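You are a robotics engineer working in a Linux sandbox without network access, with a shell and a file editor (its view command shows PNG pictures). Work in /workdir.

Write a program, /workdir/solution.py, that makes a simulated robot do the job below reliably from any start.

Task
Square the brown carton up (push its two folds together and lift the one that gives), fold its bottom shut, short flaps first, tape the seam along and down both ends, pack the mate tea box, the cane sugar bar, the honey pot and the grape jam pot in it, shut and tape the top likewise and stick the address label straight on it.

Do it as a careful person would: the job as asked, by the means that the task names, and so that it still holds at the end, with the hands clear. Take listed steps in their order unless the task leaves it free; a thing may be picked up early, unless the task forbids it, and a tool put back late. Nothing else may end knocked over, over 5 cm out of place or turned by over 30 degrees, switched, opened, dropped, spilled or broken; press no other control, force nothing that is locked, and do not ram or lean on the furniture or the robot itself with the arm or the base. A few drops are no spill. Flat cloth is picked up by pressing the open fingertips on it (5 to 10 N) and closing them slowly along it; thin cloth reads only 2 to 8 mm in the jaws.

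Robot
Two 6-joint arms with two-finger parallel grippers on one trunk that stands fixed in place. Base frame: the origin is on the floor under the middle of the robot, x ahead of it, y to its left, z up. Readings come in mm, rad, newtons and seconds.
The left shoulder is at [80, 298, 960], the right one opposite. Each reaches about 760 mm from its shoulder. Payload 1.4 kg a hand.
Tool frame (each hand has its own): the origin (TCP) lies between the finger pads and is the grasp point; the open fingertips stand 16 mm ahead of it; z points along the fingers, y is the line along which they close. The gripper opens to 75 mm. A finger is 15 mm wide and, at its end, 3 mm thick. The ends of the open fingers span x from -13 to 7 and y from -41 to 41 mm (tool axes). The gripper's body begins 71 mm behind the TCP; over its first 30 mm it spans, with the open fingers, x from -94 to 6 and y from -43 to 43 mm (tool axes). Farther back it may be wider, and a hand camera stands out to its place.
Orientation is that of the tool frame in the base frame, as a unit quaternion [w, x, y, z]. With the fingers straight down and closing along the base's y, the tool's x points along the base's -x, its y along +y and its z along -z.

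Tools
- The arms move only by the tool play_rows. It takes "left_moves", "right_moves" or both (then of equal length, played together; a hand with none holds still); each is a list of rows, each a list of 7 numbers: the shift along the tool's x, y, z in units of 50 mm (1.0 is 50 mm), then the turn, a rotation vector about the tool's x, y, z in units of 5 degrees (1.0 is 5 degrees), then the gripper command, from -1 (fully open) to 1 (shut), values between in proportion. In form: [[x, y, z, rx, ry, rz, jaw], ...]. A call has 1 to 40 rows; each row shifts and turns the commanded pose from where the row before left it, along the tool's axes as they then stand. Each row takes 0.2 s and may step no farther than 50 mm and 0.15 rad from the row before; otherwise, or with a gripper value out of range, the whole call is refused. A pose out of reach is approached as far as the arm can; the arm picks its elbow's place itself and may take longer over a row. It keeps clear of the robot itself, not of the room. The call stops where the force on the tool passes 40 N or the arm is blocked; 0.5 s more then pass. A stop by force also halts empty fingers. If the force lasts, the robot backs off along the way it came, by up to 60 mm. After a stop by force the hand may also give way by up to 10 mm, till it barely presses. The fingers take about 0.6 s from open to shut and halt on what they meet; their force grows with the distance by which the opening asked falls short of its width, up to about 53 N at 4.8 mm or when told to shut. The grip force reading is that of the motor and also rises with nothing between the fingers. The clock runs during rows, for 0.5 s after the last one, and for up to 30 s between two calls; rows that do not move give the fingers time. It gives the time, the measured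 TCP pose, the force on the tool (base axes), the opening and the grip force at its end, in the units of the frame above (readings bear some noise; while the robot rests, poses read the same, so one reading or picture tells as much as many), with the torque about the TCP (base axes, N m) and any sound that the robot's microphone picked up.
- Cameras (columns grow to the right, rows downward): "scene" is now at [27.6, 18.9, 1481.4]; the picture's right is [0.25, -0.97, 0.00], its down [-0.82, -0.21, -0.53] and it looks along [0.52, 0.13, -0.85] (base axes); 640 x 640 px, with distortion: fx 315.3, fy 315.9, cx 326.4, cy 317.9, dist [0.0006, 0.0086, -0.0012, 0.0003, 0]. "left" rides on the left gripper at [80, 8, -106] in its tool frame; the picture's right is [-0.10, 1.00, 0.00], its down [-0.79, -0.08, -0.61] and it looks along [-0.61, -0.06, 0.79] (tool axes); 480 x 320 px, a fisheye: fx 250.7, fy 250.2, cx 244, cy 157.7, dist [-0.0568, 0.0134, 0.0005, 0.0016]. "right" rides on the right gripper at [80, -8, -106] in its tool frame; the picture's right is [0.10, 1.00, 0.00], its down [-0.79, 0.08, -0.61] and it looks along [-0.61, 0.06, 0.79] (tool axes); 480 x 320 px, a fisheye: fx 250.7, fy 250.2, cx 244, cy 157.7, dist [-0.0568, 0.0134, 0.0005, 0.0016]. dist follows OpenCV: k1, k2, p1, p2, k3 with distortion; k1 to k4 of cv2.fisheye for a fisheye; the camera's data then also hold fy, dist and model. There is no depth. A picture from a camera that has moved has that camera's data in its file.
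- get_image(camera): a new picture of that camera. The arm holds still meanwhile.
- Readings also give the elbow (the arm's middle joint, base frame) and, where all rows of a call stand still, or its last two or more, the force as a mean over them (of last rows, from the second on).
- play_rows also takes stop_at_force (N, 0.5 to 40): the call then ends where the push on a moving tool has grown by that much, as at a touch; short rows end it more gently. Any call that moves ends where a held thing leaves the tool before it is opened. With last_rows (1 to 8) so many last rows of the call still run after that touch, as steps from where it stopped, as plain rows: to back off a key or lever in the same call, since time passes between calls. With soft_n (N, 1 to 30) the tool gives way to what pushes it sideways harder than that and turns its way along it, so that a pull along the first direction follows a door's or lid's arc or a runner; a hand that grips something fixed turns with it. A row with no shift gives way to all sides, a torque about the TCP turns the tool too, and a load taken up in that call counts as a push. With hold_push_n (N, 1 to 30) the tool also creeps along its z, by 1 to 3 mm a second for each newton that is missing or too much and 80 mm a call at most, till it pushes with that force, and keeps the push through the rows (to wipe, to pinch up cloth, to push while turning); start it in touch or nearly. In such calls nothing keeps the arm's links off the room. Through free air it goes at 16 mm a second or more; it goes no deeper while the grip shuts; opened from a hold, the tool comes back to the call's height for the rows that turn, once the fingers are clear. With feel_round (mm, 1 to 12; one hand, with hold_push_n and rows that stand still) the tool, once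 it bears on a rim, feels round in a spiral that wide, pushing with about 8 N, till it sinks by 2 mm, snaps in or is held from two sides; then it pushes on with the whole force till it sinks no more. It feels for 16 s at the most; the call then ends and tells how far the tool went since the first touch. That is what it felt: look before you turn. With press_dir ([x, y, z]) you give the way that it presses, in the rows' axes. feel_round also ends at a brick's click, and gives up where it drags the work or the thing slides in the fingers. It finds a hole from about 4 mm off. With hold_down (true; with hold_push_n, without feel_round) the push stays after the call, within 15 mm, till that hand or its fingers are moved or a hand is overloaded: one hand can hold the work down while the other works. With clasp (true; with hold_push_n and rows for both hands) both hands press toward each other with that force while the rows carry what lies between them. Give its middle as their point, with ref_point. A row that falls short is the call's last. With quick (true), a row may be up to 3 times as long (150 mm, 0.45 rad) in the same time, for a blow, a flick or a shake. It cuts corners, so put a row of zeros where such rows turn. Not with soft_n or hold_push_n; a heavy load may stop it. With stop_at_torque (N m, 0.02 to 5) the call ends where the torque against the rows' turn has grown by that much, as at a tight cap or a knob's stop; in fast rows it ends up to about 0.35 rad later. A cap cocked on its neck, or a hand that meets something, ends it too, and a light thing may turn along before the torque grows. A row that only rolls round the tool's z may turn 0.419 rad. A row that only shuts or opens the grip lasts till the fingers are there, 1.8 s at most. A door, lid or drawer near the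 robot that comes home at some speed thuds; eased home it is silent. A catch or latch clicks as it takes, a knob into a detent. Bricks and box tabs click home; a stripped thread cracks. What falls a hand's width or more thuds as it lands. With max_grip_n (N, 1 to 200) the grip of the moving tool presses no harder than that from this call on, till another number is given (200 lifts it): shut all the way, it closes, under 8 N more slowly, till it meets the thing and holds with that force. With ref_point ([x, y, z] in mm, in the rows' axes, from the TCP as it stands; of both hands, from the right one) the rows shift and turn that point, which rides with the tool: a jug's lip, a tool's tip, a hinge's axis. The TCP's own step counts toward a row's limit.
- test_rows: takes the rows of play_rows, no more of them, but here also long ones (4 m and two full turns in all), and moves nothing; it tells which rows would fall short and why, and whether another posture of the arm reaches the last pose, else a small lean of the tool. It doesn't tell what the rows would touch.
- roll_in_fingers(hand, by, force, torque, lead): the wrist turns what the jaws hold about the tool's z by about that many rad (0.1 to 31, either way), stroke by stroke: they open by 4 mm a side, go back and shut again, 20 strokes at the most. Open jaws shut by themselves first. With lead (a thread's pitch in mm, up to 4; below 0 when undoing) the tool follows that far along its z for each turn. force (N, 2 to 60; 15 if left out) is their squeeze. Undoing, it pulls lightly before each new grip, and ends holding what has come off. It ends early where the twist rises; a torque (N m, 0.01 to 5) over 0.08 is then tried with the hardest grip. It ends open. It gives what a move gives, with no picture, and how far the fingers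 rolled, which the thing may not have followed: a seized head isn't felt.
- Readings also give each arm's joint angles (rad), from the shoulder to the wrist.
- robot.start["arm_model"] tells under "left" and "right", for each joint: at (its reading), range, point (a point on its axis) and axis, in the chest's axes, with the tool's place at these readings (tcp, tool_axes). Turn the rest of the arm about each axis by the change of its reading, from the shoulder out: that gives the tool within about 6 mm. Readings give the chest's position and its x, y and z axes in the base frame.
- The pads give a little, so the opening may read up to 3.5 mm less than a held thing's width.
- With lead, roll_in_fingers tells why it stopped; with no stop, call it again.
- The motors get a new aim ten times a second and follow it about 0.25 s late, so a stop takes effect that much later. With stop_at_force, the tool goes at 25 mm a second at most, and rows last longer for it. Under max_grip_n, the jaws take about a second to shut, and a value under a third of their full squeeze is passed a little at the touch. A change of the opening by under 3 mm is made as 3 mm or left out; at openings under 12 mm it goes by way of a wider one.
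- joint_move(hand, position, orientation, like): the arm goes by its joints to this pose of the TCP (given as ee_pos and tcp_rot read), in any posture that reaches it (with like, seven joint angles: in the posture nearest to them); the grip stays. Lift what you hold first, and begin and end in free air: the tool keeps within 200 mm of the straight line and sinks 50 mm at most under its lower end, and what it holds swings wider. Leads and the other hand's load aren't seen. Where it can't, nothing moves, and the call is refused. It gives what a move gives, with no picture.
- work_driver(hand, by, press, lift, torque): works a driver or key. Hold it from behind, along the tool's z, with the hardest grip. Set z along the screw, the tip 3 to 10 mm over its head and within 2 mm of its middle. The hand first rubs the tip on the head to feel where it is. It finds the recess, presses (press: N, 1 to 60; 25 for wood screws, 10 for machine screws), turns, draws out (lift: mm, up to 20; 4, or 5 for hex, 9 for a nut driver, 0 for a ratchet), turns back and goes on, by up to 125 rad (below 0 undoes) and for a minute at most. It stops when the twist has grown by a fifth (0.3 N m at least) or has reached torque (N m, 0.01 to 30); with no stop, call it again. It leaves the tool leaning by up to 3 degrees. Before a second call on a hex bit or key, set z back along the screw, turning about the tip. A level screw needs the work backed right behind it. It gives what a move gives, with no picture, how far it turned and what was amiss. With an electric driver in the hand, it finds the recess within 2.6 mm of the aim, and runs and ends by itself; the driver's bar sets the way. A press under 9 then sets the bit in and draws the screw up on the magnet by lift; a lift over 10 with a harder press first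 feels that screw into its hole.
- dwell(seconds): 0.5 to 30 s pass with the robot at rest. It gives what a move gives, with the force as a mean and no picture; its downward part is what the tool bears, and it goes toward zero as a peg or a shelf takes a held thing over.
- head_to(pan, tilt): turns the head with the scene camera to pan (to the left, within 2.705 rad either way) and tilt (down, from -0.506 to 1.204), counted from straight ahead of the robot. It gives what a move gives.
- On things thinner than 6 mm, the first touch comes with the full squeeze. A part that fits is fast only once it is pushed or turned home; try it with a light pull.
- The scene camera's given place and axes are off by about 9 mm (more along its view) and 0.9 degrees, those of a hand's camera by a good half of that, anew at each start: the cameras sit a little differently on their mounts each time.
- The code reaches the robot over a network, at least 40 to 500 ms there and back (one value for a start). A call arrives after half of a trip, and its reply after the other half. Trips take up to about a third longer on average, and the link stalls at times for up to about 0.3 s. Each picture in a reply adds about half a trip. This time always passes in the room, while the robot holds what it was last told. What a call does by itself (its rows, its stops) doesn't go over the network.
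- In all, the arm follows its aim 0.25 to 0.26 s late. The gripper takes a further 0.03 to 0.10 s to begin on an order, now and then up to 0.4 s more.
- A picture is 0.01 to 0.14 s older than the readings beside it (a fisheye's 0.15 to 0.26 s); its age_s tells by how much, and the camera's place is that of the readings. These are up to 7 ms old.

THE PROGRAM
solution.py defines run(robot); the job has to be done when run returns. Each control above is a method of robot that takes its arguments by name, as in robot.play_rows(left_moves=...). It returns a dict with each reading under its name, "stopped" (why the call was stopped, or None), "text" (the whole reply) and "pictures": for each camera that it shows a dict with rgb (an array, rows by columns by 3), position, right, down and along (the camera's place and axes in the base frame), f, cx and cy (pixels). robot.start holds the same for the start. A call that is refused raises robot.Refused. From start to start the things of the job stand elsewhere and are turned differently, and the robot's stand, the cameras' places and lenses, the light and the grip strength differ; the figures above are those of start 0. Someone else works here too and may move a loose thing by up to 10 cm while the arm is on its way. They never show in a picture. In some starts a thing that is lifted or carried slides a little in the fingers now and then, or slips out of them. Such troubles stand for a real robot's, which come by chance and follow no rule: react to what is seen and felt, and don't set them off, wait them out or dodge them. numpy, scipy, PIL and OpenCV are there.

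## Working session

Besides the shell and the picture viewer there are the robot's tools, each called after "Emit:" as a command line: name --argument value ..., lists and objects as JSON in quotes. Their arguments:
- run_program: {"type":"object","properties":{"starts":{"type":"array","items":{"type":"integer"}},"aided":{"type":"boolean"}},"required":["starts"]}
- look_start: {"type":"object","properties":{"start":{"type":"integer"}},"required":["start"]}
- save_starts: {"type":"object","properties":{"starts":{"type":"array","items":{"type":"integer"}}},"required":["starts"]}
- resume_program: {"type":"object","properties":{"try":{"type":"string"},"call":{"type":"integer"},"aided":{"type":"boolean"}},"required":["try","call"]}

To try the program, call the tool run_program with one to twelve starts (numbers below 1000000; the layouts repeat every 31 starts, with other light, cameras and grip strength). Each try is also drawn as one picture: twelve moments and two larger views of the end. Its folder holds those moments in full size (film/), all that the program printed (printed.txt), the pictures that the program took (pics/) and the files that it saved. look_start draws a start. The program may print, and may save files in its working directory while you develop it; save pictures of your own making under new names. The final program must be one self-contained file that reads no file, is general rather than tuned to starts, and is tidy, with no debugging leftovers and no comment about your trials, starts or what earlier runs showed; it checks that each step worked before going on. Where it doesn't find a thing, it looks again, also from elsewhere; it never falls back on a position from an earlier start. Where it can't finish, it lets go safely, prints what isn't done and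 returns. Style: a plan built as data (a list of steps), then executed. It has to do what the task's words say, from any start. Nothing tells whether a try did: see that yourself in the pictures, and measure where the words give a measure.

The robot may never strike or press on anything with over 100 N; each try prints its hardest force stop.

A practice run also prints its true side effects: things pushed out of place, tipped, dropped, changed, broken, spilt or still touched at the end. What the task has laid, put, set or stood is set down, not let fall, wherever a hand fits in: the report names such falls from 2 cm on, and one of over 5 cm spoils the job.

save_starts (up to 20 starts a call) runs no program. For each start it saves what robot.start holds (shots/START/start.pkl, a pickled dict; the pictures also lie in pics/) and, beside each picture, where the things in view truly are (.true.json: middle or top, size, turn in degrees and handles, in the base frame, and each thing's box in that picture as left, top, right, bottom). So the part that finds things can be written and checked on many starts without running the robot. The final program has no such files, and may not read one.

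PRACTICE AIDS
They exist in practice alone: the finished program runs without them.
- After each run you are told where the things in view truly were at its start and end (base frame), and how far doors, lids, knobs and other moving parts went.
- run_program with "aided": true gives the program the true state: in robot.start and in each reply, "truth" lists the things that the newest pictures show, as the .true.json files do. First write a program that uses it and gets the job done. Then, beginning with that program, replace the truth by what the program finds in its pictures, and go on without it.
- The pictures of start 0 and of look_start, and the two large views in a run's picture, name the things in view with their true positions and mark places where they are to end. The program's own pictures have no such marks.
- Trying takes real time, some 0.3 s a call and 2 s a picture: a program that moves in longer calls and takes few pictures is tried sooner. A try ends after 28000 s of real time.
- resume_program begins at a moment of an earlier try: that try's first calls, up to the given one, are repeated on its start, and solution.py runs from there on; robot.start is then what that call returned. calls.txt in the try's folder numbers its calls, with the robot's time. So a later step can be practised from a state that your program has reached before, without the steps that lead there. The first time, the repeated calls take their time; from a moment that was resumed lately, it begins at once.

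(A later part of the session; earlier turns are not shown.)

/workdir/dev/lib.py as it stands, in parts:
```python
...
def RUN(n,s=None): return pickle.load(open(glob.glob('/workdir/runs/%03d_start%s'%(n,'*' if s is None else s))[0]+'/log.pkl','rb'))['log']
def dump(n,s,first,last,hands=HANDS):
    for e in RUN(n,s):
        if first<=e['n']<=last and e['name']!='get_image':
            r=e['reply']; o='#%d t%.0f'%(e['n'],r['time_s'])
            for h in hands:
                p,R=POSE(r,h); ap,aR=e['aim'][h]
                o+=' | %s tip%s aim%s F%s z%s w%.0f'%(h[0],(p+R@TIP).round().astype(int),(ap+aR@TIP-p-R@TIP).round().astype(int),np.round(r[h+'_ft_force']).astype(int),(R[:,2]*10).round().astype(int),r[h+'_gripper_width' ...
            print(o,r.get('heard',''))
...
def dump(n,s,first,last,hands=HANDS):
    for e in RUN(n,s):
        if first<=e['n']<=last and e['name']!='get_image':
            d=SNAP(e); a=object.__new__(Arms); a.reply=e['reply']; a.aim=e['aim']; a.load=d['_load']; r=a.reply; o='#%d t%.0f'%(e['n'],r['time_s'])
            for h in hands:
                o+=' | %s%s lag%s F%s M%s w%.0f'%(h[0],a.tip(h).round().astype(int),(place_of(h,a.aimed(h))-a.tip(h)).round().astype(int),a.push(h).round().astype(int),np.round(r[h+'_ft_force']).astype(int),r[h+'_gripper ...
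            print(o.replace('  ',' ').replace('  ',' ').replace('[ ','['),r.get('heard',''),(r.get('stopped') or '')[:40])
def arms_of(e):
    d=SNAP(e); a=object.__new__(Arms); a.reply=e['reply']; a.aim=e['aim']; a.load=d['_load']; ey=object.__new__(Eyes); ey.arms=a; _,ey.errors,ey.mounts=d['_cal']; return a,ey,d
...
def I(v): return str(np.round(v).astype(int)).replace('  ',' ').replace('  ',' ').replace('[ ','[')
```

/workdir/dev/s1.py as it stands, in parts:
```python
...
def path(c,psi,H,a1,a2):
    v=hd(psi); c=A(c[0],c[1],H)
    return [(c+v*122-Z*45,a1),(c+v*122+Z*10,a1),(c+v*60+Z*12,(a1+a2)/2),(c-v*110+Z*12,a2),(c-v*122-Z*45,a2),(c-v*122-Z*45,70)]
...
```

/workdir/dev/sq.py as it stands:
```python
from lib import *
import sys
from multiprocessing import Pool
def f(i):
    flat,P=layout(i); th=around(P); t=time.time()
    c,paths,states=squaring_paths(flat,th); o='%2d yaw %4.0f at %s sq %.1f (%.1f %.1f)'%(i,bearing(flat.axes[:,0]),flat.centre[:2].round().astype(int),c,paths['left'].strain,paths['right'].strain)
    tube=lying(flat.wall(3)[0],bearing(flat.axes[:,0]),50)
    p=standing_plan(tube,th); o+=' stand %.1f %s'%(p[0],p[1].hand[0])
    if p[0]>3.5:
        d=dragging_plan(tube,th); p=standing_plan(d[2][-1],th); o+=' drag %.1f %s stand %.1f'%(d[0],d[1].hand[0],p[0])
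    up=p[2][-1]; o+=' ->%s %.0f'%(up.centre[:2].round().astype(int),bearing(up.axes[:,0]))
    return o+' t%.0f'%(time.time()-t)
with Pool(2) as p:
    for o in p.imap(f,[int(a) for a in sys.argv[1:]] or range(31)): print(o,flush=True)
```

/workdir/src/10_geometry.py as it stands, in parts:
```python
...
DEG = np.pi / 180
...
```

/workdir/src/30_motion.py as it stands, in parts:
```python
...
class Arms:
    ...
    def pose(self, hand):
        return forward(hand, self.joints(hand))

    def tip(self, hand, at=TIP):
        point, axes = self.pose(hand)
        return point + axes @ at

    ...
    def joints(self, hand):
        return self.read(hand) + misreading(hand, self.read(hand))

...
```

```bash
cd /workdir; cat src/64_goods_plans.py src/76_goods_steps.py src/66_label_plans.py src/78_label_steps.py src/55_eyes.py; cat dev/mk.sh; cat dev/harness.py 2>/dev/null | head -150; ls dev
```

```text
# ---------------------------------------------------------------- ways of handling the goods

PLACES_IN_CARTON = {"tea": (54, 31), "sugar": (58, -32), "honey": (-74, -17), "jam": (-49, 35)}
GRIP_DEPTH, PAD_MIDDLE = 18, 11
WORKING_ROOM = Box((520, -10, TABLE), (500, 480, 200))


class Held:
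    """One of the goods in a hand whose fingertips are at this point, with these axes."""

    weight = 1.0

    def __init__(self, name, pose, point, axes):
        length, width, height = GOODS[name]
        middles = vec(*pose[:2], TABLE + height / 2) + heading(pose[2]) * np.linspace(-1, 1, 3)[:, None] * (length - width) / 2
        self.balls = np.column_stack([(middles - point) @ axes + TIP, np.full(3, width * 0.62)])
        self.name, self.width, self.centre, self.way_back = name, width, self.balls[1, :3], None

    def is_held(self, opening):
        return self.width - 8 < opening < self.width + 5


def moving_path(name, pose, point, yaw, taking, leaving, high, tilts, leans):
    """A hand's path down to one of the goods, and down from `high` to set it at this point and yaw.

    `taking` and `leaving` are the obstacles at the two places. A box may be taken askew, as it lines up with the pads."""
    length, width, height = GOODS[name]
    grips = (range(0, 360, 30), (-16, -8, 0), [0], [0]) if name in POTS else ((0, 180), [0], (0, 20), range(-18, 19, 9))
    turn, swing, place, askew, half, tilt, lean = grid(*grips, (0, 180), tilts, leans)
    first, last = rot_z(pose[2] + turn + half), rot_z(yaw) @ rot_x(lean) @ rot_z(half + swing)
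    dislike = abs(tilt) / 100 + abs(lean) / 30 + place / 100 + abs(askew) / 12
    grip = X * (place + PAD_MIDDLE * np.sin(tilt * DEG) * (name in POTS))[:, None] + Z * (height - GRIP_DEPTH)
    starts, ends = vec(*pose[:2], TABLE) + np.einsum("kij,kj->ki", first, grip), point + np.einsum("kij,kj->ki", last, grip)
    square, first, last = first @ pointing(0, tilt), first @ pointing(0, tilt, askew), last @ pointing(0, tilt)
    stations = [(starts - first[:, :, 2] * back + Z * z, first, taking, dislike) for back, z in ((70, 15), (35, 8), (0, 0), (0, 70))]
    stations += [(ends + Z * z, last, leaving, dislike) for z in np.linspace(high, 5, 6)]
    cost, path = easiest(Path(hand, stations, width + 12, stride=360, roomy=12, rigid=True) for hand in HANDS)
    pick = path.picks[0]
    return cost, path, Held(name, pose, starts[pick], square[pick]), vec(*point[:2], yaw)


def packing_path(name, pose, carton, things):
    """The path that takes one of the goods to its place in the carton."""
    point = carton.place(*PLACES_IN_CARTON[name], CARD - HEIGHT / 2)
    return moving_path(name, pose, point, bearing(carton.axes[:, 0]), FLOOR + things + carton.boxes(),
                       FLOOR + things + carton.boxes(work=range(12), by=FINGERS), HEIGHT + FLAP + 20,
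                       (-20, 0, 15, 25, 30, 35, 40), range(-10, 11, 5))


def squaring_room(flat, fixtures):
    """The room that the flat carton and the hands at its folds need, and more if it has to be shifted first."""
    axes = rot_z(bearing(flat.axes[:, 0]))
    if squaring_paths(flat, fixtures)[0] > 5:
        return [Can(flat.centre, 270, 200)]
    return [Box(flat.centre, (410, 290, 200), axes), Box(flat.centre, (600, 120, 200), axes)]


def parking_plan(name, pose, things, reserved, carton):
    """Takes one of the goods to a spot outside the reserved room, from which it can be packed in this carton."""
    spots = np.column_stack(grid(np.arange(things.near + 55, 680, 25), np.arange(things.right + 60, things.left - 60, 25), [TABLE]))
    room = np.min([thing.distance(spots + Z * 20) for thing in things + reserved], axis=0) - GOODS[name][0] / 2
    dislike = strain(90, room, 45) + norm(spots[:, :2] - pose[:2]) / 250 + abs(spots[:, 0] - 480) / 400

    def plan(index, turn):
        spot = spots[index]
        yaw = bearing(spot - arm_base(HANDS[int(spot[1] < 0)])) + turn
        cost, *rest = moving_path(name, pose, spot, yaw, FLOOR + things, FLOOR + things, 70, range(-30, 71, 10), [0])
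        return (cost + dislike[index] + (cost < 20 and packing_path(name, vec(*spot[:2], yaw), carton, things)[0] / 2), *rest)

    return cheapest((plan(index, turn) for index in dislike.argsort() for turn in ([0] if name in POTS else (0, -45, 45))), 4, 12)
# ---------------------------------------------------------------- steps with the goods


def take_goods(job, name, plan):
    """Takes one of the goods as the plan for its pose has it; gives the hand's path and the thing's new pose."""
    arms = job.arms
    job.locate(name)
    for stop, within in ((0, 30), (1, 9)):
        path, *_ = sound(plan(job.poses[name]), "move the " + name)
        arms.begin({path.hand: path.q[stop]}, job.everything(), FULL_OPENING)
        job.confirm(name, path.hand, within)
    path, held, pose = sound(plan(job.poses[name]), "move the " + name)
    hand = path.hand
    arms.begin({hand: path.q[1]}, job.everything(), FULL_OPENING)
    for q in path.q[1:3]:
        arms.play({hand: q}, 12)
        arms.settle({hand: q}, 2.5)
    arms.grip(0, hand, max_grip_n=25)
    arms.grip(0, hand)
    if not held.is_held(arms.opening(hand)):
        raise Trouble(f"the fingers missed the {name}")
    arms.load[hand], held.way_back = held, path.q[3:1:-1]
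    arms.play({hand: path.q[3]}, 15)
    return path, pose


def set_down(job, hand, stops):
    """Lowers what the hand holds through these postures, and lets go of it once it stands."""
    arms, held = job.arms, job.arms.load[hand]
    arms.travel(hand, stops[0], job.everything(), pace=30)
    for q in stops[1:]:
        arms.play({hand: q}, 12)
        if arms.tip(hand)[2] > place_of(hand, q)[2] + 18:
            raise Trouble(f"the {held.name} met something on its way down")
        arms.settle({hand: q}, 2.5)
    arms.load[hand] = None
    arms.play({hand: backed(hand, stops[-1], -Z * 7)}, 6)
    arms.grip(held.width + 12, hand, max_grip_n=200)
    arms.play({hand: stops[-2::-1]}, 15)


def park_goods(job, name, reserved, carton):
    path, pose = take_goods(job, name, lambda pose: parking_plan(name, pose, job.around(name), reserved, carton))
    set_down(job, path.hand, path.q[[4, 7, 9]])
    job.poses[name] = pose


def clear_away(job):
    """Moves the goods that are in the way of the work, or that could not be packed from where they stand."""
    reserved = [WORKING_ROOM] + squaring_room(job.carton, job.around(*GOODS))
    place = closing_places(job.around(*GOODS), 90)[0]
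    for name in [*GOODS] * 2:
        pose, things = job.poses[name], job.around(name)
        room = min(box.distance(vec(*pose[:2], TABLE)) for box in reserved)
        if room < GOODS[name][0] / 2 - 10 or packing_path(name, pose, place, things)[0] > 6:
            if parking_plan(name, pose, things, reserved, place)[0] <= 20:
                park_goods(job, name, reserved, place)


def pack(job, name):
    if name in job.packed:
        return
    if packing_path(name, job.poses[name], job.carton, job.around(name))[0] > 8:
        park_goods(job, name, [WORKING_ROOM], job.carton)
    path, _ = take_goods(job, name, lambda pose: packing_path(name, pose, job.carton, job.around(name)))
    set_down(job, path.hand, path.q[4:])
    job.packed.append(name)
    del job.poses[name]
    job.look_at_carton()
# ---------------------------------------------------------------- ways of handling the label
# Its stops tell how far the fingertips are behind and above their grip on the label, and their tilt.

FEEDER_TOP, LABEL_ASIDE = TABLE + 75, 28
PEELING = ((54, 11, 78), (22, 2, 78), (0, 0, 78), (0, 9, 78), (4, 26, 78), (19, 46, 78), (40, 71, 78))
STICKING = ((0, 100, 72), (-6, 65, 72), (-6, 45, 72), (-4, 25, 70), (0, 10, 68), (3, 4, 66), (12, 5, 66), (25, 6, 66),
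            (45, 15, 66), (53, 60, 66))
DROOPING_LABEL = np.array([(x, 0, z, 30) for x in (-15, 15) for z in (50, 90)], float)


def label_paths(pose, carton, obstacles):
    """One hand peels the label off by its free end and lays it on the carton, far end first; the other pins it there."""
    swing, roll, less = grid(range(-75, 76, 15), (90, 270), (0, 8, 16, 24))
    grip = np.column_stack([np.full(len(swing), -43), -swing * 0.3, np.zeros(len(swing))])
    dislike, near = (swing / 30) ** 2 + less / 10, obstacles + carton.boxes(work=range(4, 8), by=FINGERS)

    def stations(middle, yaw, stops, less):
        return [(middle + grip @ rot_z(yaw).T - heading(yaw + swing) * back + Z * high,
                 pointing(yaw + swing, tilt - less, 0, roll), near, dislike) for back, high, tilt in stops]

    both = (stations(vec(*pose[:2], FEEDER_TOP - 1), pose[2], PEELING, less)
            + stations(carton.place(0, LABEL_ASIDE, TOP), bearing(carton.axes[:, 0]), STICKING, 0))
    _, lay = easiest(Path(hand, both, 14, stride=360, roomy=10, rigid=True) for hand in HANDS)
    head, tilt, roll = grid(range(0, 360, 45), (0, 15, 30), range(0, 360, 90))
    axes, near = pointing(head, tilt, 0, roll), obstacles + carton.boxes(work=range(4, 8)) + [lay.balls(len(PEELING) + 5)]
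    pin = Path(OTHER[lay.hand], [(carton.place(x, LABEL_ASIDE, TOP + high), axes, near, tilt / 30)
                                 for x, high in ((38, 60), (38, 16), (38, 0), (12, 0))], 0, roomy=20, rigid=True)
    return effort([lay, pin]), lay, pin


def wiping_path(pose, carton, obstacles):
    """The shut fingertips stroke the label along its length, to and fro."""
    tilt, roll = grid((0, 15, 30, 45), (90, 270))
    axes, near = pointing(pose[2], tilt, 0, roll), obstacles + carton.boxes(work=range(4, 8))
    stations = [(vec(*pose[:2], carton.centre[2] + TOP + high) + rot_z(pose[2]) @ vec(x * way, y, 0), axes, near, tilt / 30)
                for y, way in ((-9, 1), (-27, -1), (9, 1), (27, -1)) for x, high in ((48, 16), (48, 0), (-52, 0), (-52, 16))]
    return easiest(Path(hand, stations, 0, roomy=10, rigid=True) for hand in HANDS)
# ---------------------------------------------------------------- steps with the label


def find_label_on_carton(job):
    job.park()
    middle = job.carton.centre[:2]
    pose, shown = STUCK_LABEL.find(job.eyes.look(), middle - 90, middle + 90)
    if shown < 0.3:
        raise Trouble("the label is not on the carton")
    yaw = bearing(job.carton.axes[:, 0])
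    job.label_on = vec(*pose[:2], yaw + wrap(pose[2] - yaw, 180))
    return job.label_on


def stick_label(job):
    """Peels the label off its feeder and lays it on the carton's top."""
    arms = job.arms
    if job.label_on is not None:
        return
    pose = job.locate("label")
    obstacles = FLOOR + job.around("label") + solids("label", pose)[:1]
    lay, pin = sound(label_paths(pose, job.carton.shut(), obstacles), "stick the label on")
    hand, helper, (peeling, sticking) = lay.hand, pin.hand, np.split(lay.q, [len(PEELING)])
    arms.begin({hand: peeling[0]}, job.everything(), 24)
    for q in peeling[1:3]:
        arms.play({hand: q}, 10)
        arms.settle({hand: q})
    arms.grip(0, hand)
    arms.play({hand: peeling[3:]}, 8)
    arms.travel(hand, sticking[0], job.everything(), pace=25, trailing=DROOPING_LABEL)
    for q in sticking[1:6]:
        arms.play({hand: q}, 8)
        arms.settle({hand: q})
    arms.travel(helper, pin.q[0], job.everything(), 0)
    arms.play({helper: pin.q[1]}, 12)
    arms.play({helper: [loaded(helper, q, -Z * 4) for q in pin.q[2:]]}, 8)
    arms.grip(10, hand)
    arms.play({hand: sticking[6:]}, 6)
    arms.relax(helper)
    arms.shift({helper: Z * 60})
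    find_label_on_carton(job)


def smooth_label(job):
    arms = job.arms
    path, = sound(wiping_path(job.label_on, job.carton.shut(), FLOOR + job.around()), "smooth the label down")
    hand = path.hand
    arms.begin({hand: path.q[0]}, job.everything(), 0)
    for above, first, last, off in path.q.reshape(-1, 4, 6):
        arms.play({hand: [above, first]}, 10)
        arms.play({hand: [loaded(hand, q, -Z * 3) for q in (first, last)]}, 10)
        arms.play({hand: off}, 10)
    arms.shift({hand: Z * 40})
    if abs(find_label_on_carton(job)[2] - bearing(job.carton.axes[:, 0])) > 10:
        raise Trouble("the label is not straight")
# ---------------------------------------------------------------- looking

HEAD_PANS, HEAD_TILT = (0.0, 0.25, -0.25), 1.05
SURVEY_POSTURES = {
    "left": ((17, 24, 118, 16, -58, -52), (-21, 47, 64, 65, -61, -36), (-46, 45, 58, 68, 25, -91),
             (-15, 38, 67, 73, 1, 6), (-57, 51, 64, 68, 34, 101), (0, -29, 156, 15, -17, 106)),
    "right": ((-22, 24, 109, 51, 55, 92), (31, -16, 149, -14, 28, 105), (53, 19, 98, 62, -31, 51),
              (18, 29, 86, 48, -4, -35), (34, 41, 70, 78, -12, -100), (75, 32, 104, 30, -64, -98))}
CAMERA_SPREAD = {"scene": vec(7, 6, 9, 0.55, 0.55, 0.55), **dict.fromkeys(HANDS, vec(4.5, 3.5, 6, 0.3, 0.3, 0.3))}
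JOINT_SPREAD, VIEW_SPREAD = vec(0.45, 0.35, 0.5, 2.7, 1.8, 2.5), vec(1.2, 1.2, 1.2, 0.2, 0.2, 0.2)
LANDMARKS = ("flat", "honey", "jam", "label", "tea", "sugar")


class Eyes:
    """Takes pictures and knows how far off the cameras sit on their mounts."""

    def __init__(self, arms):
        self.arms, self.errors, self.mounts = arms, {camera: np.zeros(6) for camera in CAMERA_SPREAD}, {}
        for hand in HANDS:
            view, (point, axes) = View(arms.reply["pictures"][hand]), forward(hand, arms.read(hand))
            self.mounts[hand] = axes.T @ (view.position - point), axes.T @ view.axes

    def corrected(self, view):
        if view.camera == "scene":
            return view.moved(self.errors["scene"])
        point, axes = forward(view.camera, view.joints + misreading(view.camera, view.joints))
        other, (place, attitude), error = copy.copy(view), self.mounts[view.camera], self.errors[view.camera]
        other.position, other.axes = point + axes @ (place + error[:3]), axes @ from_rotvec(error[3:] * DEG) @ attitude
        return other

    def raw(self, camera):
        view = View(self.arms.call("get_image", camera=camera)["pictures"][camera])
        view.camera = camera
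        if camera in HANDS:
            axes = view.axes @ self.mounts[camera][1].T
            view.joints = inverse(camera, view.position + SHIFT[camera] - axes @ self.mounts[camera][0], axes, at=0)[0]
        view.tones = tones_of(self.corrected(view), [self.arms.balls(hand) for hand in HANDS])
        view.shades = np.where(np.isnan(view.tones), np.nan, view.rgb / 100).astype(np.float32)
        return view

    def look(self, camera="scene"):
        return self.corrected(self.raw(camera))

    def calibrate(self, views, poses):
        """Finds the joints' offsets and the cameras' errors with which all views agree on where the things are."""
        def model(numbers):
            sixes, places = numbers[:-3 * len(poses)].reshape(-1, 6), numbers[-3 * len(poses):].reshape(-1, 3)
            self.errors = dict(zip(CAMERA_SPREAD, sixes))
            for hand, offset in zip(HANDS, sixes[3:]):
                set_offset(hand, offset * DEG)
            seen = [self.corrected(view).moved(change) for view, change in zip(views, [np.zeros(6), *sixes[5:]])]
            return [(seen[k], image, placed(edges, places[n])) for k, n, image, edges in sights]

        spread = np.concatenate([*CAMERA_SPREAD.values(), *[JOINT_SPREAD] * 2, *[VIEW_SPREAD] * (len(views) - 1)])
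        numbers = start = np.r_[spread * 0, np.ravel(list(poses.values()))]
        for rough, reaches in ((True, (32, 22, 14, 9, 6, 4)), (False, (3, 2))):
            sights = [(k, n, LOOKS[name].image(view) if rough else view.shades, LOOKS[name].outline(view, pose))
                      for k, view in enumerate(views) for n, (name, pose) in enumerate(poses.items())
                      if name == "flat" or not np.isnan(sample(view.tones, view.project(vec(*pose[:2], TABLE)))).any()]
            numbers, trust = refine(model, start, np.r_[spread, (40, 40, 5) * len(poses)], reaches, first=numbers)
        model(numbers)
        return trust.mean()

    def carton(self, guesses):
        """The carton as the likeliest of the guesses has it, about where that stands or else where most card shows."""
        view = self.look()
        middle = LOOKS["flat"].spots(view, *WORK_AREA)[0][0]
        elsewhere = [guess.but(centre=vec(*middle, guess.centre[2]), axes=rot_z(turn) @ guess.axes)
                     for guess in guesses for turn in (0, 65, -65)]
        for tries in (guesses, elsewhere):
            _, shown, carton = max((fit_carton(view, guess) for guess in tries), key=lambda fit: fit[0])
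            if shown > 0.6:
                return carton
        raise Trouble("the carton is not to be seen as it should stand")


#!/bin/bash
# mk.sh files... : src + harness + files + stdin -> solution.py
cd /workdir; (cat src/*.py dev/harness.py "$@"; cat) > solution.py; python3 -m py_compile solution.py; date +%T


# ---- dev harness (not in the final program)
import pickle, sys, time, traceback, base64
np.set_printoptions(precision=1,suppress=True,linewidth=170)
OUT=open('out.txt','w')
def log(*a): print(*a,file=OUT,flush=True)
FRICTION = vec(0.5, 0.8, 0.8, 0.1, 0.08, 0.08)
def _push(self, hand, at=TIP):
    q = self.joints(hand)
    torque = STIFFNESS * (self.aimed(hand) - self.bearing_load(hand, q))
    lever = jacobian(hand, q, self.tip(hand, at))[:3].T
    return np.linalg.lstsq(lever / FRICTION[:, None], torque / FRICTION, rcond=None)[0]
Arms.push=_push
class Spy:
    def __init__(s,robot):
        s.r=robot; s.Refused=robot.Refused; s.start=robot.start; s.T={}; s.n=0; s.calls=[]; s.arms=None; s.snap=None; s.note(robot.start)
        if 'RESUME' in globals(): s.n=RESUME['n']; s.T=RESUME['T']; s.start=dict(RESUME['reply'])
    def note(s,r):
        for t in r.get('truth',[]):
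            o=s.T.get(t['name'])
            if o and 'carton' not in t['name'] and 'gun' not in t['name'] and 'centre' in t and t['centre'][2]<790 and np.linalg.norm(np.subtract(t['centre'],o['centre']))>7: log('#%d MOVED'%s.n,t['name'],np.round(o['centre']),'->',np.round(t['centre']),t.get('tilt'),'since',o['n'])
        for t in r.get('truth',[]): s.T[t['name'].replace('brown carton ','')]=dict(t,n=s.n)
    def __getattr__(s,name):
        def f(**kw):
            r=getattr(s.r,name)(**kw); s.n+=1; s.note(r); a=s.arms
            last=r if 'left_ee_pos' in r else a.reply
            s.calls.append(dict(n=s.n,name=name,kw=kw if name!='play_rows' else list(kw),T=dict(s.T),pictures=r.get('pictures'),truth=r.get('truth'),aim=dict(a.aim),asked=dict(a.asked),
                reply={k:v for k,v in last.items() if k not in('text','pictures','truth')},snap=s.snap and s.snap(),where=[f.name for f in traceback.extract_stack()[-7:-1]]))
            if r.get('stopped'): log('#%d STOP'%s.n,r['stopped'][:200])
            if 'thud' in r.get('heard',''): log('#%d HEARD'%s.n,r['heard'])
            for k in r:
                if 'out of reach' in k: log('#%d SHORT'%s.n,k[:5],r[k][:120])
            return r
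        return f
    def save(s): pickle.dump(dict(start=s.r.start,log=s.calls),open('log.pkl','wb'))
def pic(c): return SPY.arms.call('get_image',camera=c)['pictures'][c]
def true_carton(T=None):
    """z axis: toward the bottom flaps, or up when it stands; from the newest truth of any parts"""
    T=T or SPY.T; fl={k:v for k,v in T.items() if k.endswith('flap')}; new=max(v.get('n',0) for v in fl.values())
    from scipy.optimize import least_squares
    idx={'right':0,'left':1,'back':2,'front':3}
    th=max([(T[k].get('n',0),abs(180*(k[0]=='b')-T[k]['now'])) for k in ('right wall','left wall','back wall') if k in T])[1]
    def build(p):
        ang=lambda e:[T.get('%s %s flap'%(n,e),{'now':0})['now'] for n in idx]
        return Carton(p[:3],from_rotvec(p[3:]),ang('bottom'),ang('top'),th)
    def res(p):
        c=build(p); r=[]
        for k,v in T.items():
            w=k.split(); wt=1 if v.get('n',0)>=new else 1e-3
            if k=='brown carton': r+=list((c.wall(3)[0]-v['centre'])*wt)
            elif w[-1]=='wall': r+=list((c.wall(idx[w[0]])[0]-v['centre'])*wt)
            elif w[-1]=='flap':
                h,d,n=c.flap(idx[w[0]],v['now'],1 if w[1]=='bottom' else -1); r+=list((h-v['pivot'])*wt)+list((h+d*37.5-v['centre'])*wt)
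        return np.array(r)
    s=min((least_squares(res,np.r_[450,0,830,to_rotvec(rot_z(y)@r)]) for y in (-80,10,100,190) for r in (rot_x(0),rot_x(90),rot_x(170),rot_y(90),rot_y(-90))),key=lambda s:s.cost)
    c=build(s.x)
    if c.axes[2,2]<-.7: c=Carton(c.centre,c.axes*vec(1,-1,-1),[c.lower[i] for i in (0,1,3,2)],[c.upper[i] for i in (0,1,3,2)],180-th)
    return c
def cs(c): return 'C%s yaw %.0f up %s corner %.0f U%s L%s'%(c.centre.round().astype(int),bearing(c.axes[:,0]) if abs(c.axes[2,0])<.7 else bearing(c.axes[:,1])-90,(c.axes[:,2]*57.3).round().astype(int),c.corner,np.round(c.upper).astype(int),np.round(c.lower).astype(int))
def like(c,e):
    if e is None: return c
    o=[c,c.half_round(0)]
    if max(c.upper+c.lower)>80 and max(e.upper+e.lower)>80 and min(max(e.upper),max(e.lower))<30: o=[k for k in o if (max(k.lower)>80)==(max(e.lower)>80)] or o
    return max(o+[k.half_round(2) for k in o],key=lambda k:(k.axes*e.axes).sum())
def tru(T):
    return {k:vec(*(T[n]['centre']+rot_z(T[n]['yaw'])@vec(28,9.5,0)*(k=='gun'))[:2],T[n]['yaw']+90*(k=='label')) for k,n in TN.items() if n in T}
def perr(k,p,t): d=p-t; d[2]=wrap(d[2],{'gun':360,'label':360,'honey':.01,'jam':.01}.get(k,180)); return d
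def cerr(c):
    if not SPY.T: return ''
    t=like(true_carton(),c); return 'ERR %s %.0f %.0f %s'%((c.centre-t.centre).round().astype(int),wrap(bearing(c.axes[:,0])-bearing(t.axes[:,0])),c.corner-t.corner,np.round(vec(*c.upper)-t.upper).astype(int))
def freeze(v):
    if isinstance(v,dict): return {k:freeze(x) for k,x in v.items()}
    if isinstance(v,(list,tuple)): return [freeze(x) for x in v]
    if type(v).__name__ in globals() and hasattr(v,'__dict__'): return {'__c':type(v).__name__,**freeze(vars(v))}
    return v
def thaw(v):
    if isinstance(v,list): return [thaw(x) for x in v]
        d={k:thaw(x) for k,x in v.items() if k!='__c'}
        if '__c' not in v: return d
        o=object.__new__(globals()[v['__c']]); o.__dict__.update(d); return o
    return v
TN={'tea':'mate tea box','sugar':'cane sugar bar','honey':'honey pot','jam':'grape jam pot','label':'address label','gun':'red tape gun'}
def I(v): return str(np.round(v).astype(int)).replace('[ ','[')
def hands_rel(c):
    a=SPY.arms; return ' '.join('%s%s F%s w%.0f'%(h[0],I((a.tip(h)-c.centre)@c.axes),I(a.push(h)@c.axes),a.opening(h)) for h in HANDS if not a.is_parked(h))
def rel(say=''):
    pic('scene'); c=like(true_carton(),JOB.carton); log('#%d'%SPY.n,say,cs(c),hands_rel(c))
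_fit=fit_carton; FITS=[]
def fit_carton(view,e):
    r=_fit(view,e); SPY.calls[-1].setdefault('expected',[]).append(freeze(e)); FITS.append('%.0f/%.2f'%r[:2]); return r
_carton=Eyes.carton
def _c(self,g):
    FITS.clear()
    try: c=_carton(self,g)
    except Trouble: log('#%d'%SPY.n,'LOOK FAILED',*FITS,SPY.T and cs(true_carton())); raise
    log('#%d'%SPY.n,'LOOK',*FITS,cs(c),cerr(c),hands_rel(c)); return c
Eyes.carton=_c
_cal=Eyes.calibrate
def _k(self,*a): t=_cal(self,*a); log('calibrated %.2f'%t); return t
Eyes.calibrate=_k
def _wrap_look(kind):
    f=getattr(Look,kind)
    def g(self,view,*a):
        pose,shown=f(self,view,*a); name=([k for k,v in LOOKS.items() if v is self]+['stuck'])[0]; t=tru(SPY.T); tn='label' if name=='stuck' else name
        log('#%d'%SPY.n,kind,name,view.camera,I(pose),'%.2f'%shown,I(perr(tn,pose,t[tn])) if tn in t else ''); return pose,shown
    setattr(Look,kind,g)
_wrap_look('find'); _wrap_look('confirm')
_fg=fit_grip
def fit_grip(view,p,A,grip):
    g,s=_fg(view,p,A,grip); log('#%d'%SPY.n,'GRIP %.2f'%s,(g.tip-grip.tip).round(1),(to_rotvec(g.axes@grip.axes.T)/DEG).round(1)); return g,s
_to=Roller.to
def _t(self,x,z,pitch,push=vec(0,0,0)):
    a=self.arms; n=SPY.n
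    try: _to(self,x,z,pitch,push)
    finally:
        at=a.load['right'].at; log('#%d'%SPY.n,'roll',I([x,z,pitch]),I((a.tip('right',at)-self.carton.centre)@self.carton.axes),I(a.push('right',at)@self.carton.axes),a.reply.get('heard',''),'lag%.0f'%norm(place_of('left',a.aimed('left'))-a.tip('left')) if self.hold else '')
Roller.to=_t
_pack=pack
def pack(job,name):
    new=name not in job.packed; _pack(job,name)
    if new and SPY.T:
        t=SPY.T[TN[name]]; c=like(true_carton(),job.carton); log('packed',name,I((t['centre']-c.centre)@c.axes),round(wrap(t['yaw']-bearing(c.axes[:,0]),180)),t.get('tilt'),t['n'])
for _,st in PLAN:
    for k,s_ in enumerate(st):
        if isinstance(s_,partial): st[k]=partial(pack,**s_.keywords)
def snap():
    return base64.b64encode(pickle.dumps({k:freeze(v) for k,v in vars(JOB).items() if k not in('arms','eyes')}|{'_load':freeze(JOB.arms.load),'_cal':(dict(OFFSET),JOB.eyes.errors,JOB.eyes.mounts)})).decode()
def succeeds(job,steps,what):
    try:
        for step in steps:
            t,n=time.process_time(),SPY.n; step(job)
            if SPY.n>n: SPY.calls[-1]['snap']=snap(); log('== #%d'%SPY.n,getattr(step,'__name__','pack'),'done t=%d cpu %d'%(SPY.arms.reply['time_s'],time.process_time()-t))
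    except Exception as e:
        log('#%d'%SPY.n,'TROUBLE' if isinstance(e,Trouble) else 'CRASH',what+':',e,[(f.name,f.lineno) for f in traceback.extract_tb(sys.exc_info()[2])][-4:]); print('Trouble',what,e); SPY.save()
        return False
    return True
def stages(first=0,last=99,attempts=ATTEMPTS,skip=0):
    """runs PLAN[first:last]; skip = steps left out of the first stage at its first attempt"""
    job=JOB
    for number,(what,steps) in list(enumerate(PLAN))[first:last]:
        for job.attempt in range(attempts):
            if succeeds(job,[free_hands,take_stock_again]+steps if job.attempt else steps[skip*(number==first):],what): break
        else:
            succeeds(job,[free_hands],'free the hands'); log('GAVE UP',what); return
    log('FINISHED')
def dev_run(robot,main):
    global SPY,JOB,RESUME
    if 'RESUMES' in globals(): RESUME=min(RESUMES,key=lambda r:abs(r['reply']['time_s']-robot.start['time_s']) if 'time_s' in robot.start else 0)
_m.py
_r.py
_t.py
_t2.py
all.py
base0.py
bot.py
cache.py
cal.py
cams.py
cset.py
dry.py
ex1.py
ex_fold.py
ex_gun.py
ex_long.py
ex_turn.py
extra.json
fake.py
film.py
fset.py
fset2.py
gun_true.py
harness.py
kin.py
kin0.py
last.sh
lay.py
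lib.py
mk.sh
mkset.py
mont.py
o.sh
oo.sh
res.py
s1.py
seen.json
show.py
sq.py
stiff.py
t.py
t1.py
t2.py
t3.py
t4.py
t5.py
t6.py
t7.py
t8.py
t9.py
top.py
tr.py
vis.py
z.py
```

```bash
cd /workdir; ls runs | tail -15; grep -n "tea\|TROUBLE\|GAVE" runs/105_start2/out.txt | tail -40; cat dev/lib.py; cat dev/z.py
```

```text
101_start1
102_start1
103_start0
103_start10
103_start13
103_start17
103_start22
105_start0
105_start10
105_start12
105_start17
105_start2
105_start22
105_start28
105_start4
2:#4 find tea scene [323 478  93] 0.69 [-6 -12   0]
10:#31 find tea scene [327 489  93] 0.81 [-2 -1  0]
29:#95 TROUBLE square the carton up: a finger missed its fold [('succeeds', 2620), ('square_up', 1906)]
32:#105 find tea scene [327 489  93] 0.81 [-2 -1  0]
42:#139 TROUBLE square the carton up: the carton stayed flat [('succeeds', 2620), ('square_up', 1914)]
44:#141 find tea scene [327 489  93] 0.81 [-2 -1  0]
103:#337 find tea scene [327 489  93] 0.80 [-2 -1  0]
104:#339 confirm tea left [330 495  93] 0.91 [1 5 0]
105:#341 confirm tea left [328 494  93] 0.82 [-1  4  0]
106:#348 TROUBLE pack the tea: the fingers missed the tea [('succeeds', 2620), ('pack', 2609), ('pack', 2351), ('take_goods', 2307)]
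109:#354 find tea scene [327 490  93] 0.81 [-3 -1  0]
116:#355 find tea scene [328 490  93] 0.82 [-2 -1  0]
117:#357 confirm tea left [331 495  93] 0.90 [1 4 0]
118:#359 confirm tea left [329 495  92] 0.80 [-1  4 -1]
119:#366 TROUBLE pack the tea: the fingers missed the tea [('succeeds', 2620), ('pack', 2609), ('pack', 2351), ('take_goods', 2307)]
122:#372 find tea scene [331 492  93] 0.87 [-2 -1  1]
129:#373 find tea scene [330 492  92] 0.84 [-3 -1  0]
130:#375 confirm tea left [334 496  92] 0.91 [1 3 0]
131:#375 TROUBLE pack the tea: there is no room or reach to move the tea [('pack', 2609), ('pack', 2351), ('take_goods', 2295), ('sound', 1468)]
134:#381 find tea scene [330 491  92] 0.86 [-3 -2  0]
141:#382 find tea scene [331 492  93] 0.84 [-2 -1  1]
142:#384 confirm tea left [334 496  92] 0.90 [1 3 0]
143:#384 TROUBLE pack the tea: there is no room or reach to move the tea [('pack', 2609), ('pack', 2351), ('take_goods', 2295), ('sound', 1468)]
145:GAVE UP pack the tea
import glob,pickle,numpy as np
np.set_printoptions(precision=1,suppress=True,linewidth=170)
exec(''.join(open(f).read() for f in sorted(glob.glob('/workdir/src/*.py'))))
def LOG(n): return pickle.load(open(glob.glob('/workdir/runs/%03d_*'%n)[0]+'/log.pkl','rb'))
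def Q(r,h): return np.delete(r[h+'_joint angles'],2)
import json,time
def truth(i):
    T={}
    for c in ['scene','left','right']:
        for t in json.load(open(f'/workdir/shots/{i}/pics/000_{c}.true.json'))['things']: T.setdefault(t['name'],t)
    return T
TN={'tea':'mate tea box','sugar':'cane sugar bar','honey':'honey pot','jam':'grape jam pot','label':'address label','gun':'red tape gun'}
def layout(i):
    """flat carton, poses"""
    T=truth(i); P={k:vec(*(T[n]['centre']+rot_z(T[n]['yaw'])@vec(32,9.5,0)*(k=='gun'))[:2],T[n]['yaw']+90*(k=='label')) for k,n in TN.items() if n in T}
    P.update({k:vec(*v) for k,v in json.load(open('/workdir/dev/extra.json')).get(str(i),{}).items() if k not in P and k!='table'})
    t=T['brown carton inside']; R=rot_z(t['yaw']); return lying(np.array(t['top'])+R@vec(0,44.5,0),t['yaw'],2),P
def around(P,*skip): return [s for k,p in P.items() if k not in skip for s in solids(k,p)]
def POSE(r,h):
    w,x,y,z=r[h+'_tcp_rot']; return np.array(r[h+'_ee_pos'],float),Rotation.from_quat([x,y,z,w]).as_matrix()
def Q(r,h): return inverse(h,*POSE(r,h),at=0)[0]
def RUN(n,s=None): return pickle.load(open(glob.glob('/workdir/runs/%03d_start%s'%(n,'*' if s is None else s))[0]+'/log.pkl','rb'))['log']
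def dump(n,s,first,last,hands=HANDS):
    for e in RUN(n,s):
        if first<=e['n']<=last and e['name']!='get_image':
            r=e['reply']; o='#%d t%.0f'%(e['n'],r['time_s'])
            for h in hands:
                p,R=POSE(r,h); ap,aR=e['aim'][h]
                o+=' | %s tip%s aim%s F%s z%s w%.0f'%(h[0],(p+R@TIP).round().astype(int),(ap+aR@TIP-p-R@TIP).round().astype(int),np.round(r[h+'_ft_force']).astype(int),(R[:,2]*10).round().astype(int),r[h+'_gripper_width'])
            print(o,r.get('heard',''))
import base64
def thaw(v):
    if isinstance(v,list): return [thaw(x) for x in v]
        d={k:thaw(x) for k,x in v.items() if k!='__c'}
        if '__c' not in v: return d
        o=object.__new__(globals()[v['__c']]); o.__dict__.update(d); return o
    return v
def SNAP(e):
    d=thaw(pickle.loads(base64.b64decode(e['snap']))); off=d['_cal'][0]
    for h in HANDS: set_offset(h,off[h])
    return d
def dump(n,s,first,last,hands=HANDS):
    for e in RUN(n,s):
        if first<=e['n']<=last and e['name']!='get_image':
            d=SNAP(e); a=object.__new__(Arms); a.reply=e['reply']; a.aim=e['aim']; a.load=d['_load']; r=a.reply; o='#%d t%.0f'%(e['n'],r['time_s'])
            for h in hands:
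                o+=' | %s%s lag%s F%s M%s w%.0f'%(h[0],a.tip(h).round().astype(int),(place_of(h,a.aimed(h))-a.tip(h)).round().astype(int),a.push(h).round().astype(int),np.round(r[h+'_ft_force']).astype(int),r[h+'_gripper_width'])
            print(o.replace('  ',' ').replace('  ',' ').replace('[ ','['),r.get('heard',''),(r.get('stopped') or '')[:40])
def arms_of(e):
    d=SNAP(e); a=object.__new__(Arms); a.reply=e['reply']; a.aim=e['aim']; a.load=d['_load']; ey=object.__new__(Eyes); ey.arms=a; _,ey.errors,ey.mounts=d['_cal']; return a,ey,d
def view_of(e,cam=None):
    a,ey,d=arms_of(e); cam=cam or list(e['pictures'])[0]; a.call=lambda *x,**k:{'pictures':e['pictures']}; return ey.look(cam),a,d
def table(i):
    n,r,l=json.load(open('/workdir/dev/extra.json'))[str(i)]['table']; P=layout(i)[1]
    if l-r<1270: m=np.clip((l+r)/2,-150,100); r,l=min(r,m-640),max(l,m+640)
    return round((n-12)/50)*50,r,l
def failed(i):
    P,c,t=pickle.load(open(f'/tmp/fail_{i}.pkl','rb')); return P,Carton(**c),t
def cs(c): return 'C%s yaw %.0f'%(c.centre.round().astype(int),bearing(c.axes[:,0]) if abs(c.axes[2,0])<.7 else bearing(crosswise(c))-90)
FRICTION = vec(0.5, 0.8, 0.8, 0.1, 0.08, 0.08)
def _push(self, hand, at=TIP):
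    q = self.joints(hand)
    torque = STIFFNESS * (self.aimed(hand) - self.bearing_load(hand, q))
    lever = jacobian(hand, q, self.tip(hand, at))[:3].T
    return np.linalg.lstsq(lever / FRICTION[:, None], torque / FRICTION, rcond=None)[0]
Arms.push=_push
def I(v): return str(np.round(v).astype(int)).replace('  ',' ').replace('  ',' ').replace('[ ','[')
"""z.py cols half width  run_start:n,n,n ... : scene crops round the carton"""
from vis import *
import sys
ims=[]; cols,half,width=map(int,sys.argv[1:4])
for a in sys.argv[4:]:
    r,ns=a.split(':'); n,s=r.split('_'); L=RUN(int(n),s)
    for k in map(int,ns.split(',')):
        e=[e for e in L if e['pictures'] and e['n']<=k][-1]; cam=list(e['pictures'])[0]; v=View(e['pictures'][cam]); im=v.rgb
        if cam=='scene':
            d=SNAP(e); u=v.project(d['carton'].centre+Z*30).astype(int); im=im[max(0,u[1]-half):u[1]+half,max(0,u[0]-half):u[0]+half]
        im=cv2.resize(np.ascontiguousarray(im),None,fx=width/im.shape[1],fy=width/im.shape[1],interpolation=cv2.INTER_CUBIC); cv2.putText(im,'%s #%d'%(r,e['n']),(3,14),0,.5,(255,255,0),1); ims.append(im)
mont(ims,cols)
```

```bash
cd /workdir; for s in 0 4; do echo == $s; tail -22 runs/105_start$s/out.txt | cut -c1-220; done; cat /tmp/sq2.py; cat /tmp/sq.py; cat /tmp/up.py; cat /tmp/rm.py
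```

```text
== 0
#516 roll [-124   28   35] [-123   -1   31] [7  1 -2] rip lag82
#517 roll [-123   17   35] [-123    0   20] [8  2 -3]  lag82
#518 roll [-123    6   35] [-123    0   10] [8  2 -2] rip lag82
#519 roll [-123    6   43] [-123    2    5] [6 -1 -1]  lag82
#520 roll [-123    6   49] [-123    2    6] [6  0 -1] snap lag82
#521 roll [-137    6   49] [-138    6   10] [0 -1  0]  lag62
#527 LOOK 185/0.97 C[446 -21 792] yaw -31 up [ 0  0 57] corner 90 U[92 92 83 82] L[90 90 90 90] ERR [-2  0  0] 1 0 [ 2  2 -7 -8] 
== #528 tape_seam done t=1299 cpu 8
== #534 put_gun_aside done t=1316 cpu 0
#536 find gun scene [524 -501   42] 0.54 [8 5 3]
#549 find gun scene [536 -358    0] 0.59 [8  1 -1]
== #549 put_gun_back done t=1346 cpu 1
#550 find label scene [628 326 -31] 0.71 [-5  4  0]
#583 find stuck scene [459   4 149] 0.88 [ -1    1 -180]
== #583 stick_label done t=1414 cpu 0
#589 MOVED cane sugar bar [478. -68. 765.] -> [ 538. -102.  765.] 0 since 588
#589 MOVED grape jam pot [417.  34. 770.] -> [474.  -1. 770.] 0 since 588
#595 MOVED cane sugar bar [535. -98. 765.] -> [ 581. -155.  765.] 0 since 594
#595 MOVED grape jam pot [469.   2. 770.] -> [535. -45. 770.] 0 since 594
#599 find stuck scene [571 -78 141] 0.91 [ -1    2 -179]
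== #599 smooth_label done t=1457 cpu 0
FINISHED
== 4
#544 roll [-120   28   35] [-119   -5   30] [8  2 -3] rip lag48
#545 roll [-119   17   35] [-119   -3   20] [8  2 -2]  lag48
#546 roll [-119    6   35] [-119   -4    9] [8  2 -2] rip lag48
#547 roll [-119    6   43] [-118   -3    6] [7  0 -2]  lag48
#548 roll [-118    6   49] [-118   -3    6] [7  1 -2] snap lag48
#549 roll [-132    6   49] [-132    2   12] [0 -1  1]  lag34
#555 LOOK 104/0.92 C[448 -46 792] yaw -30 up [ 0  0 57] corner 90 U[92 92 84 82] L[90 90 90 90] ERR [-2 -1  0] 1 -1 [ 2  2 -6 -8] 
== #556 tape_seam done t=1310 cpu 8
== #562 put_gun_aside done t=1325 cpu 0
#564 find gun scene [555 -499   38] 0.45 [4  6 -2]
#578 find gun scene [538 -458   -1] 0.52 [5  1 -2]
== #578 put_gun_back done t=1352 cpu 1
#579 find label scene [486 197  22] 0.87 [0 2 0]
#613 find stuck scene [451 -20 148] 0.94 [ -1    1 -180]
== #613 stick_label done t=1421 cpu 1
#619 MOVED cane sugar bar [474. -99. 765.] -> [ 548. -148.  765.] 0 since 618
#619 MOVED grape jam pot [420.   3. 770.] -> [495. -47. 770.] 0 since 618
#625 MOVED cane sugar bar [ 548. -147.  765.] -> [ 572. -176.  765.] 0 since 624
#625 MOVED grape jam pot [494. -45. 770.] -> [528. -70. 770.] 0 since 624
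#629 find stuck scene [555 -94 143] 0.95 [  0    0 -180]
== #629 smooth_label done t=1459 cpu 0
FINISHED
import sys; sys.path.insert(0,'/workdir/dev')
from lib import *
import os
for d in sorted(glob.glob('/workdir/runs/*_start*')):
    n=int(os.path.basename(d)[:3])
    if n<int(sys.argv[1]) or not os.path.exists(d+'/log.pkl'): continue
    try: L=[e for e in pickle.load(open(d+'/log.pkl','rb'))['log'] if e['name']=='play_rows' and 'reply' in e]
    except Exception as e: continue
    if not L: continue
    tips={h:np.array([POSE(e['reply'],h)[0]+POSE(e['reply'],h)[1]@TIP for e in L]) for h in HANDS}
    span=norm(tips['right']-tips['left']); low=(tips['left'][:,2]<752)&(span<440)
    k=0
    while k<len(L):
        if not(low[k] and tips['right'][k,2]<765 and span[k]>350): k+=1; continue
        j=k
        while j<len(L) and low[j]: j+=1
        g=L[k:j]; al=unit((tips['right'][k]-tips['left'][k])*vec(1,1,0)); z=tips['right'][k:j,2]
        F=np.array([np.array(e['reply']['right_ft_force'])@al for e in g]); A={h:POSE(g[0]['reply'],h)[1] for h in HANDS}
        lean={h:np.arcsin(abs(A[h][2,0]))/DEG for h in HANDS}; tilt={h:np.arcsin(abs(A[h][:,2]@al))/DEG for h in HANDS}
        print(os.path.basename(d),'#%d'%g[0]['n'],'lean %d/%d tilt %d/%d'%(lean['left'],lean['right'],tilt['left'],tilt['right']),'z0 %.0f'%z[0],' '.join('%.0f,%.0f,%.0f'%(zz-z[0],f,s-370) for zz,f,s in list(zip(z,F,span[k:j]))[:17] if 320<s<392))
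        k=j
import sys; sys.path.insert(0,'/workdir/dev')
from lib import *
def show(n,s,a0,a1):
    L=RUN(n,s); print('---',n,s)
    flat=None
    for e in L:
        if a0<=e['n']<=a1 and e['name']=='play_rows' and 'square_up' in e['where']+['square_up']*('squeeze' in e['where'] or 'touch_table' in e['where']):
            a,ey,d=arms_of(e); c=d['carton']; yaw=bearing(c.axes[:,0]); R=rot_z(yaw); o=c.wall(3)[0]*vec(1,1,0)+Z*TABLE
            s_='#%d'%e['n']
            for h in HANDS:
                p,A=a.pose(h); s_+=' | %s%s F%s M%s z%s x%s'%(h[0],((a.tip(h)-o)@R).round(1),I(a.push(h)@R),I(np.array(e['reply'][h+'_ft_force'])@R),I(A[:,2]@R*57.3),I(A[:,0]@R*10))
            print(s_.replace('  ',' ').replace('  ',' '),e['where'][-4:-2])
for arg in sys.argv[1:]:
    show(*map(int,arg.split(',')))
import sys; sys.path.insert(0,'/workdir/dev')
from lib import *
n,s=int(sys.argv[1]),int(sys.argv[2])
L=RUN(n,s)
for e in L:
    if ('upend' in e['where'] or 'clasp' in e['where']) and e['name']!='get_image':
        a,ey,d=arms_of(e); o='#%d %s'%(e['n'],e['where'][-3:][0][:8])
        for h in HANDS:
            p,R=a.pose(h); sg=np.sign(R[1,1])*SIDE[h]
            pad=TIP+Y*37.5*np.sign(R[1,1])*SIDE[h]
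            o+=' | %s pad%s lag%s F%s z%s'%(h[0],I(a.tip(h,pad)),I(place_of(h,a.aimed(h),pad)-a.tip(h,pad)),I(a.push(h,pad)),I(R[:,2]*10))
        print(o,e['reply'].get('heard',''))
    if e['name']=='get_image' and 'upend' in e['where']: pass
e=[e for e in L if 'upend' in e['where']][0]; d=SNAP(e); print(cs(d['carton']),d['table'])
import sys; sys.path.insert(0,'/workdir/dev')
from lib import *
from multiprocessing import Pool
L=RUN(105,12); e=[e for e in L if e['n']==313][0]; d=SNAP(e)
j=Job(None,None); vars(j).update(d); things=Bench(j.poses,*j.table)
c0=j.carton
def f(a):
    x,y,yaw=a
    c=c0.but(centre=vec(x,y,c0.centre[2]),axes=rot_z(yaw+90-bearing(crosswise(c0)))@c0.axes)
    o='%s'%(a,)
    for gy in (-55,-25,0,25,55):
        cost,p,st=righting_path(c,quarter_turned(c,480,-30,gy),things)
        m=joint_margin(p.q); k=m.argmin(); jj=np.minimum(p.q-JOINT_LOW,JOINT_HIGH-p.q)[k].argmin()
        tilt,roll,place,way=[g[p.picks[0]] for g in grid(range(-90,91,10),(0,180),(-50,-25,0,25,50),(.45,.95))]
        o+=' | %.0f %s m%.0f@%d j%d t%d r%d p%d'%(cost,p.hand[0],m.min(),k,jj,tilt,roll,place)
    return o
if __name__=='__main__':
    with Pool(2) as p:
        for o in p.imap(f,[(x,y,yaw) for yaw in (0,-12,-25) for x,y in ((380,-30),(435,-30),(490,-30),(490,-100),(490,50),(560,-30))]): print(o)
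```

```bash
cd /workdir/dev; cat > /tmp/a.py <<'EOF'
import sys; sys.path.insert(0,'/workdir/dev')
from lib import *
dump(105,2,337,349,['left'])
for e in RUN(105,2):
    if e['n'] in (341,348,366):
        a,ey,d=arms_of(e); p,R=a.pose('left'); print(e['n'],I(a.tip('left')),R.round(2),I(a.joints('left')/DEG), d['poses'].get('tea'))
        t=e['T']['mate tea box']; print({k:t[k] for k in t if k in ('centre','size','yaw','n','tilt')})
EOF
python3 /tmp/a.py; sed -n 103,125p ../runs/105_start2/out.txt; python3 z.py 2 150 480 105_2:339,341,357,359
```

```text
#338 t948 | l[313 466 832] lag[-2 -2 -2] F[0 0 1] M[3 0 0] w75  
#340 t950 | l[321 492 800] lag[1 0 -2] F[2 2 -3] M[0 -2 2] w75  
#342 t952 | l[322 493 800] lag[-1 -1 -3] F[1 1 -3] M[1 -1 0] w75  
#343 t953 | l[321 493 800] lag[-1 -1 -3] F[1 1 -3] M[0 0 0] w75  
#344 t954 | l[321 492 799] lag[-2 -2 -3] F[1 1 -3] M[1 0 0] w75  
#345 t956 | l[326 516 766] lag[1 -2 -2] F[1 1 -1] M[0 -1 1] w75  
#346 t957 | l[327 516 764] lag[2 -3 -2] F[1 0 0] M[0 -1 1] w75  
#347 t960 | l[329 516 765] lag[-1 -4 -3] F[1 0 -1] M[0 0 2] w57  
#348 t962 | l[329 516 765] lag[-1 -4 -3] F[1 0 -1] M[-1 0 2] w57  
#349 t963 | l[328 517 766] lag[1 -1 -1] F[0 0 1] M[-1 -2 1] w57  
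341 [321 492 800] [[ 0.2 -0.9  0.2]
 [-0.8 -0.1  0.7]
 [-0.6 -0.3 -0.7]] [26 5 152 -9 30 -65] [329.9 494.8  93. ]
{'centre': [329.0, 490.0, 761.0], 'size': [95.0, 52.0, 42.0], 'yaw': -87.0, 'tilt': 0, 'n': 341}
348 [329 516 765] [[ 0.2 -0.9  0.2]
 [-0.8 -0.1  0.7]
 [-0.6 -0.3 -0.7]] [30 17 150 -23 28 -61] [328.5 494.4  93. ]
{'centre': [330.0, 491.0, 761.0], 'size': [95.0, 52.0, 42.0], 'yaw': -87.0, 'tilt': 1, 'n': 348}
366 [332 518 765] [[ 0.2 -0.9  0.2]
 [-0.8 -0.   0.7]
 [-0.6 -0.3 -0.7]] [30 18 150 -24 27 -60] [329.5 495.   92.5]
{'centre': [332.0, 493.0, 762.0], 'size': [95.0, 52.0, 42.0], 'yaw': -88.0, 'tilt': 2, 'n': 366}
#337 find tea scene [327 489  93] 0.80 [-2 -1  0]
#339 confirm tea left [330 495  93] 0.91 [1 5 0]
#341 confirm tea left [328 494  93] 0.82 [-1  4  0]
#348 TROUBLE pack the tea: the fingers missed the tea [('succeeds', 2620), ('pack', 2609), ('pack', 2351), ('take_goods', 2307)]
== #352 free_hands done t=970 cpu 0
#353 LOOK 208/0.97 C[459 -33 792] yaw -75 up [ 0  0 57] corner 90 U[-1  1 -3  5] L[90 90 90 90] ERR [-2 -1  0] -0 -0 [-1  0 -3  5] 
#354 find tea scene [327 490  93] 0.81 [-3 -1  0]
#354 find sugar scene [511 493 105] 0.83 [-1  1 -1]
#354 find honey scene [489 -355    0] 0.93 [0 -4  0]
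#354 find jam scene [384 -329    0] 0.83 [-2 -1  0]
#354 find label scene [397 321  -4] 0.72 [-3  1 -1]
#354 find gun scene [496 -507   41] 0.57 [6 2 2]
== #354 take_stock_again done t=970 cpu 5
#355 find tea scene [328 490  93] 0.82 [-2 -1  0]
#357 confirm tea left [331 495  93] 0.90 [1 4 0]
#359 confirm tea left [329 495  92] 0.80 [-1  4 -1]
#366 TROUBLE pack the tea: the fingers missed the tea [('succeeds', 2620), ('pack', 2609), ('pack', 2351), ('take_goods', 2307)]
== #370 free_hands done t=1005 cpu 0
#371 LOOK 208/0.97 C[460 -34 792] yaw -75 up [ 0  0 57] corner 90 U[ 0  1 -2  5] L[90 90 90 90] ERR [-1 -2  0] -1 -0 [ 0  0 -2  4] 
#372 find tea scene [331 492  93] 0.87 [-2 -1  1]
#372 find sugar scene [511 493 105] 0.87 [-1  1 -1]
#372 find honey scene [489 -355    0] 0.93 [0 -4  0]
#372 find jam scene [384 -329    0] 0.84 [-2 -1  0]
(640, 960, 3)
```

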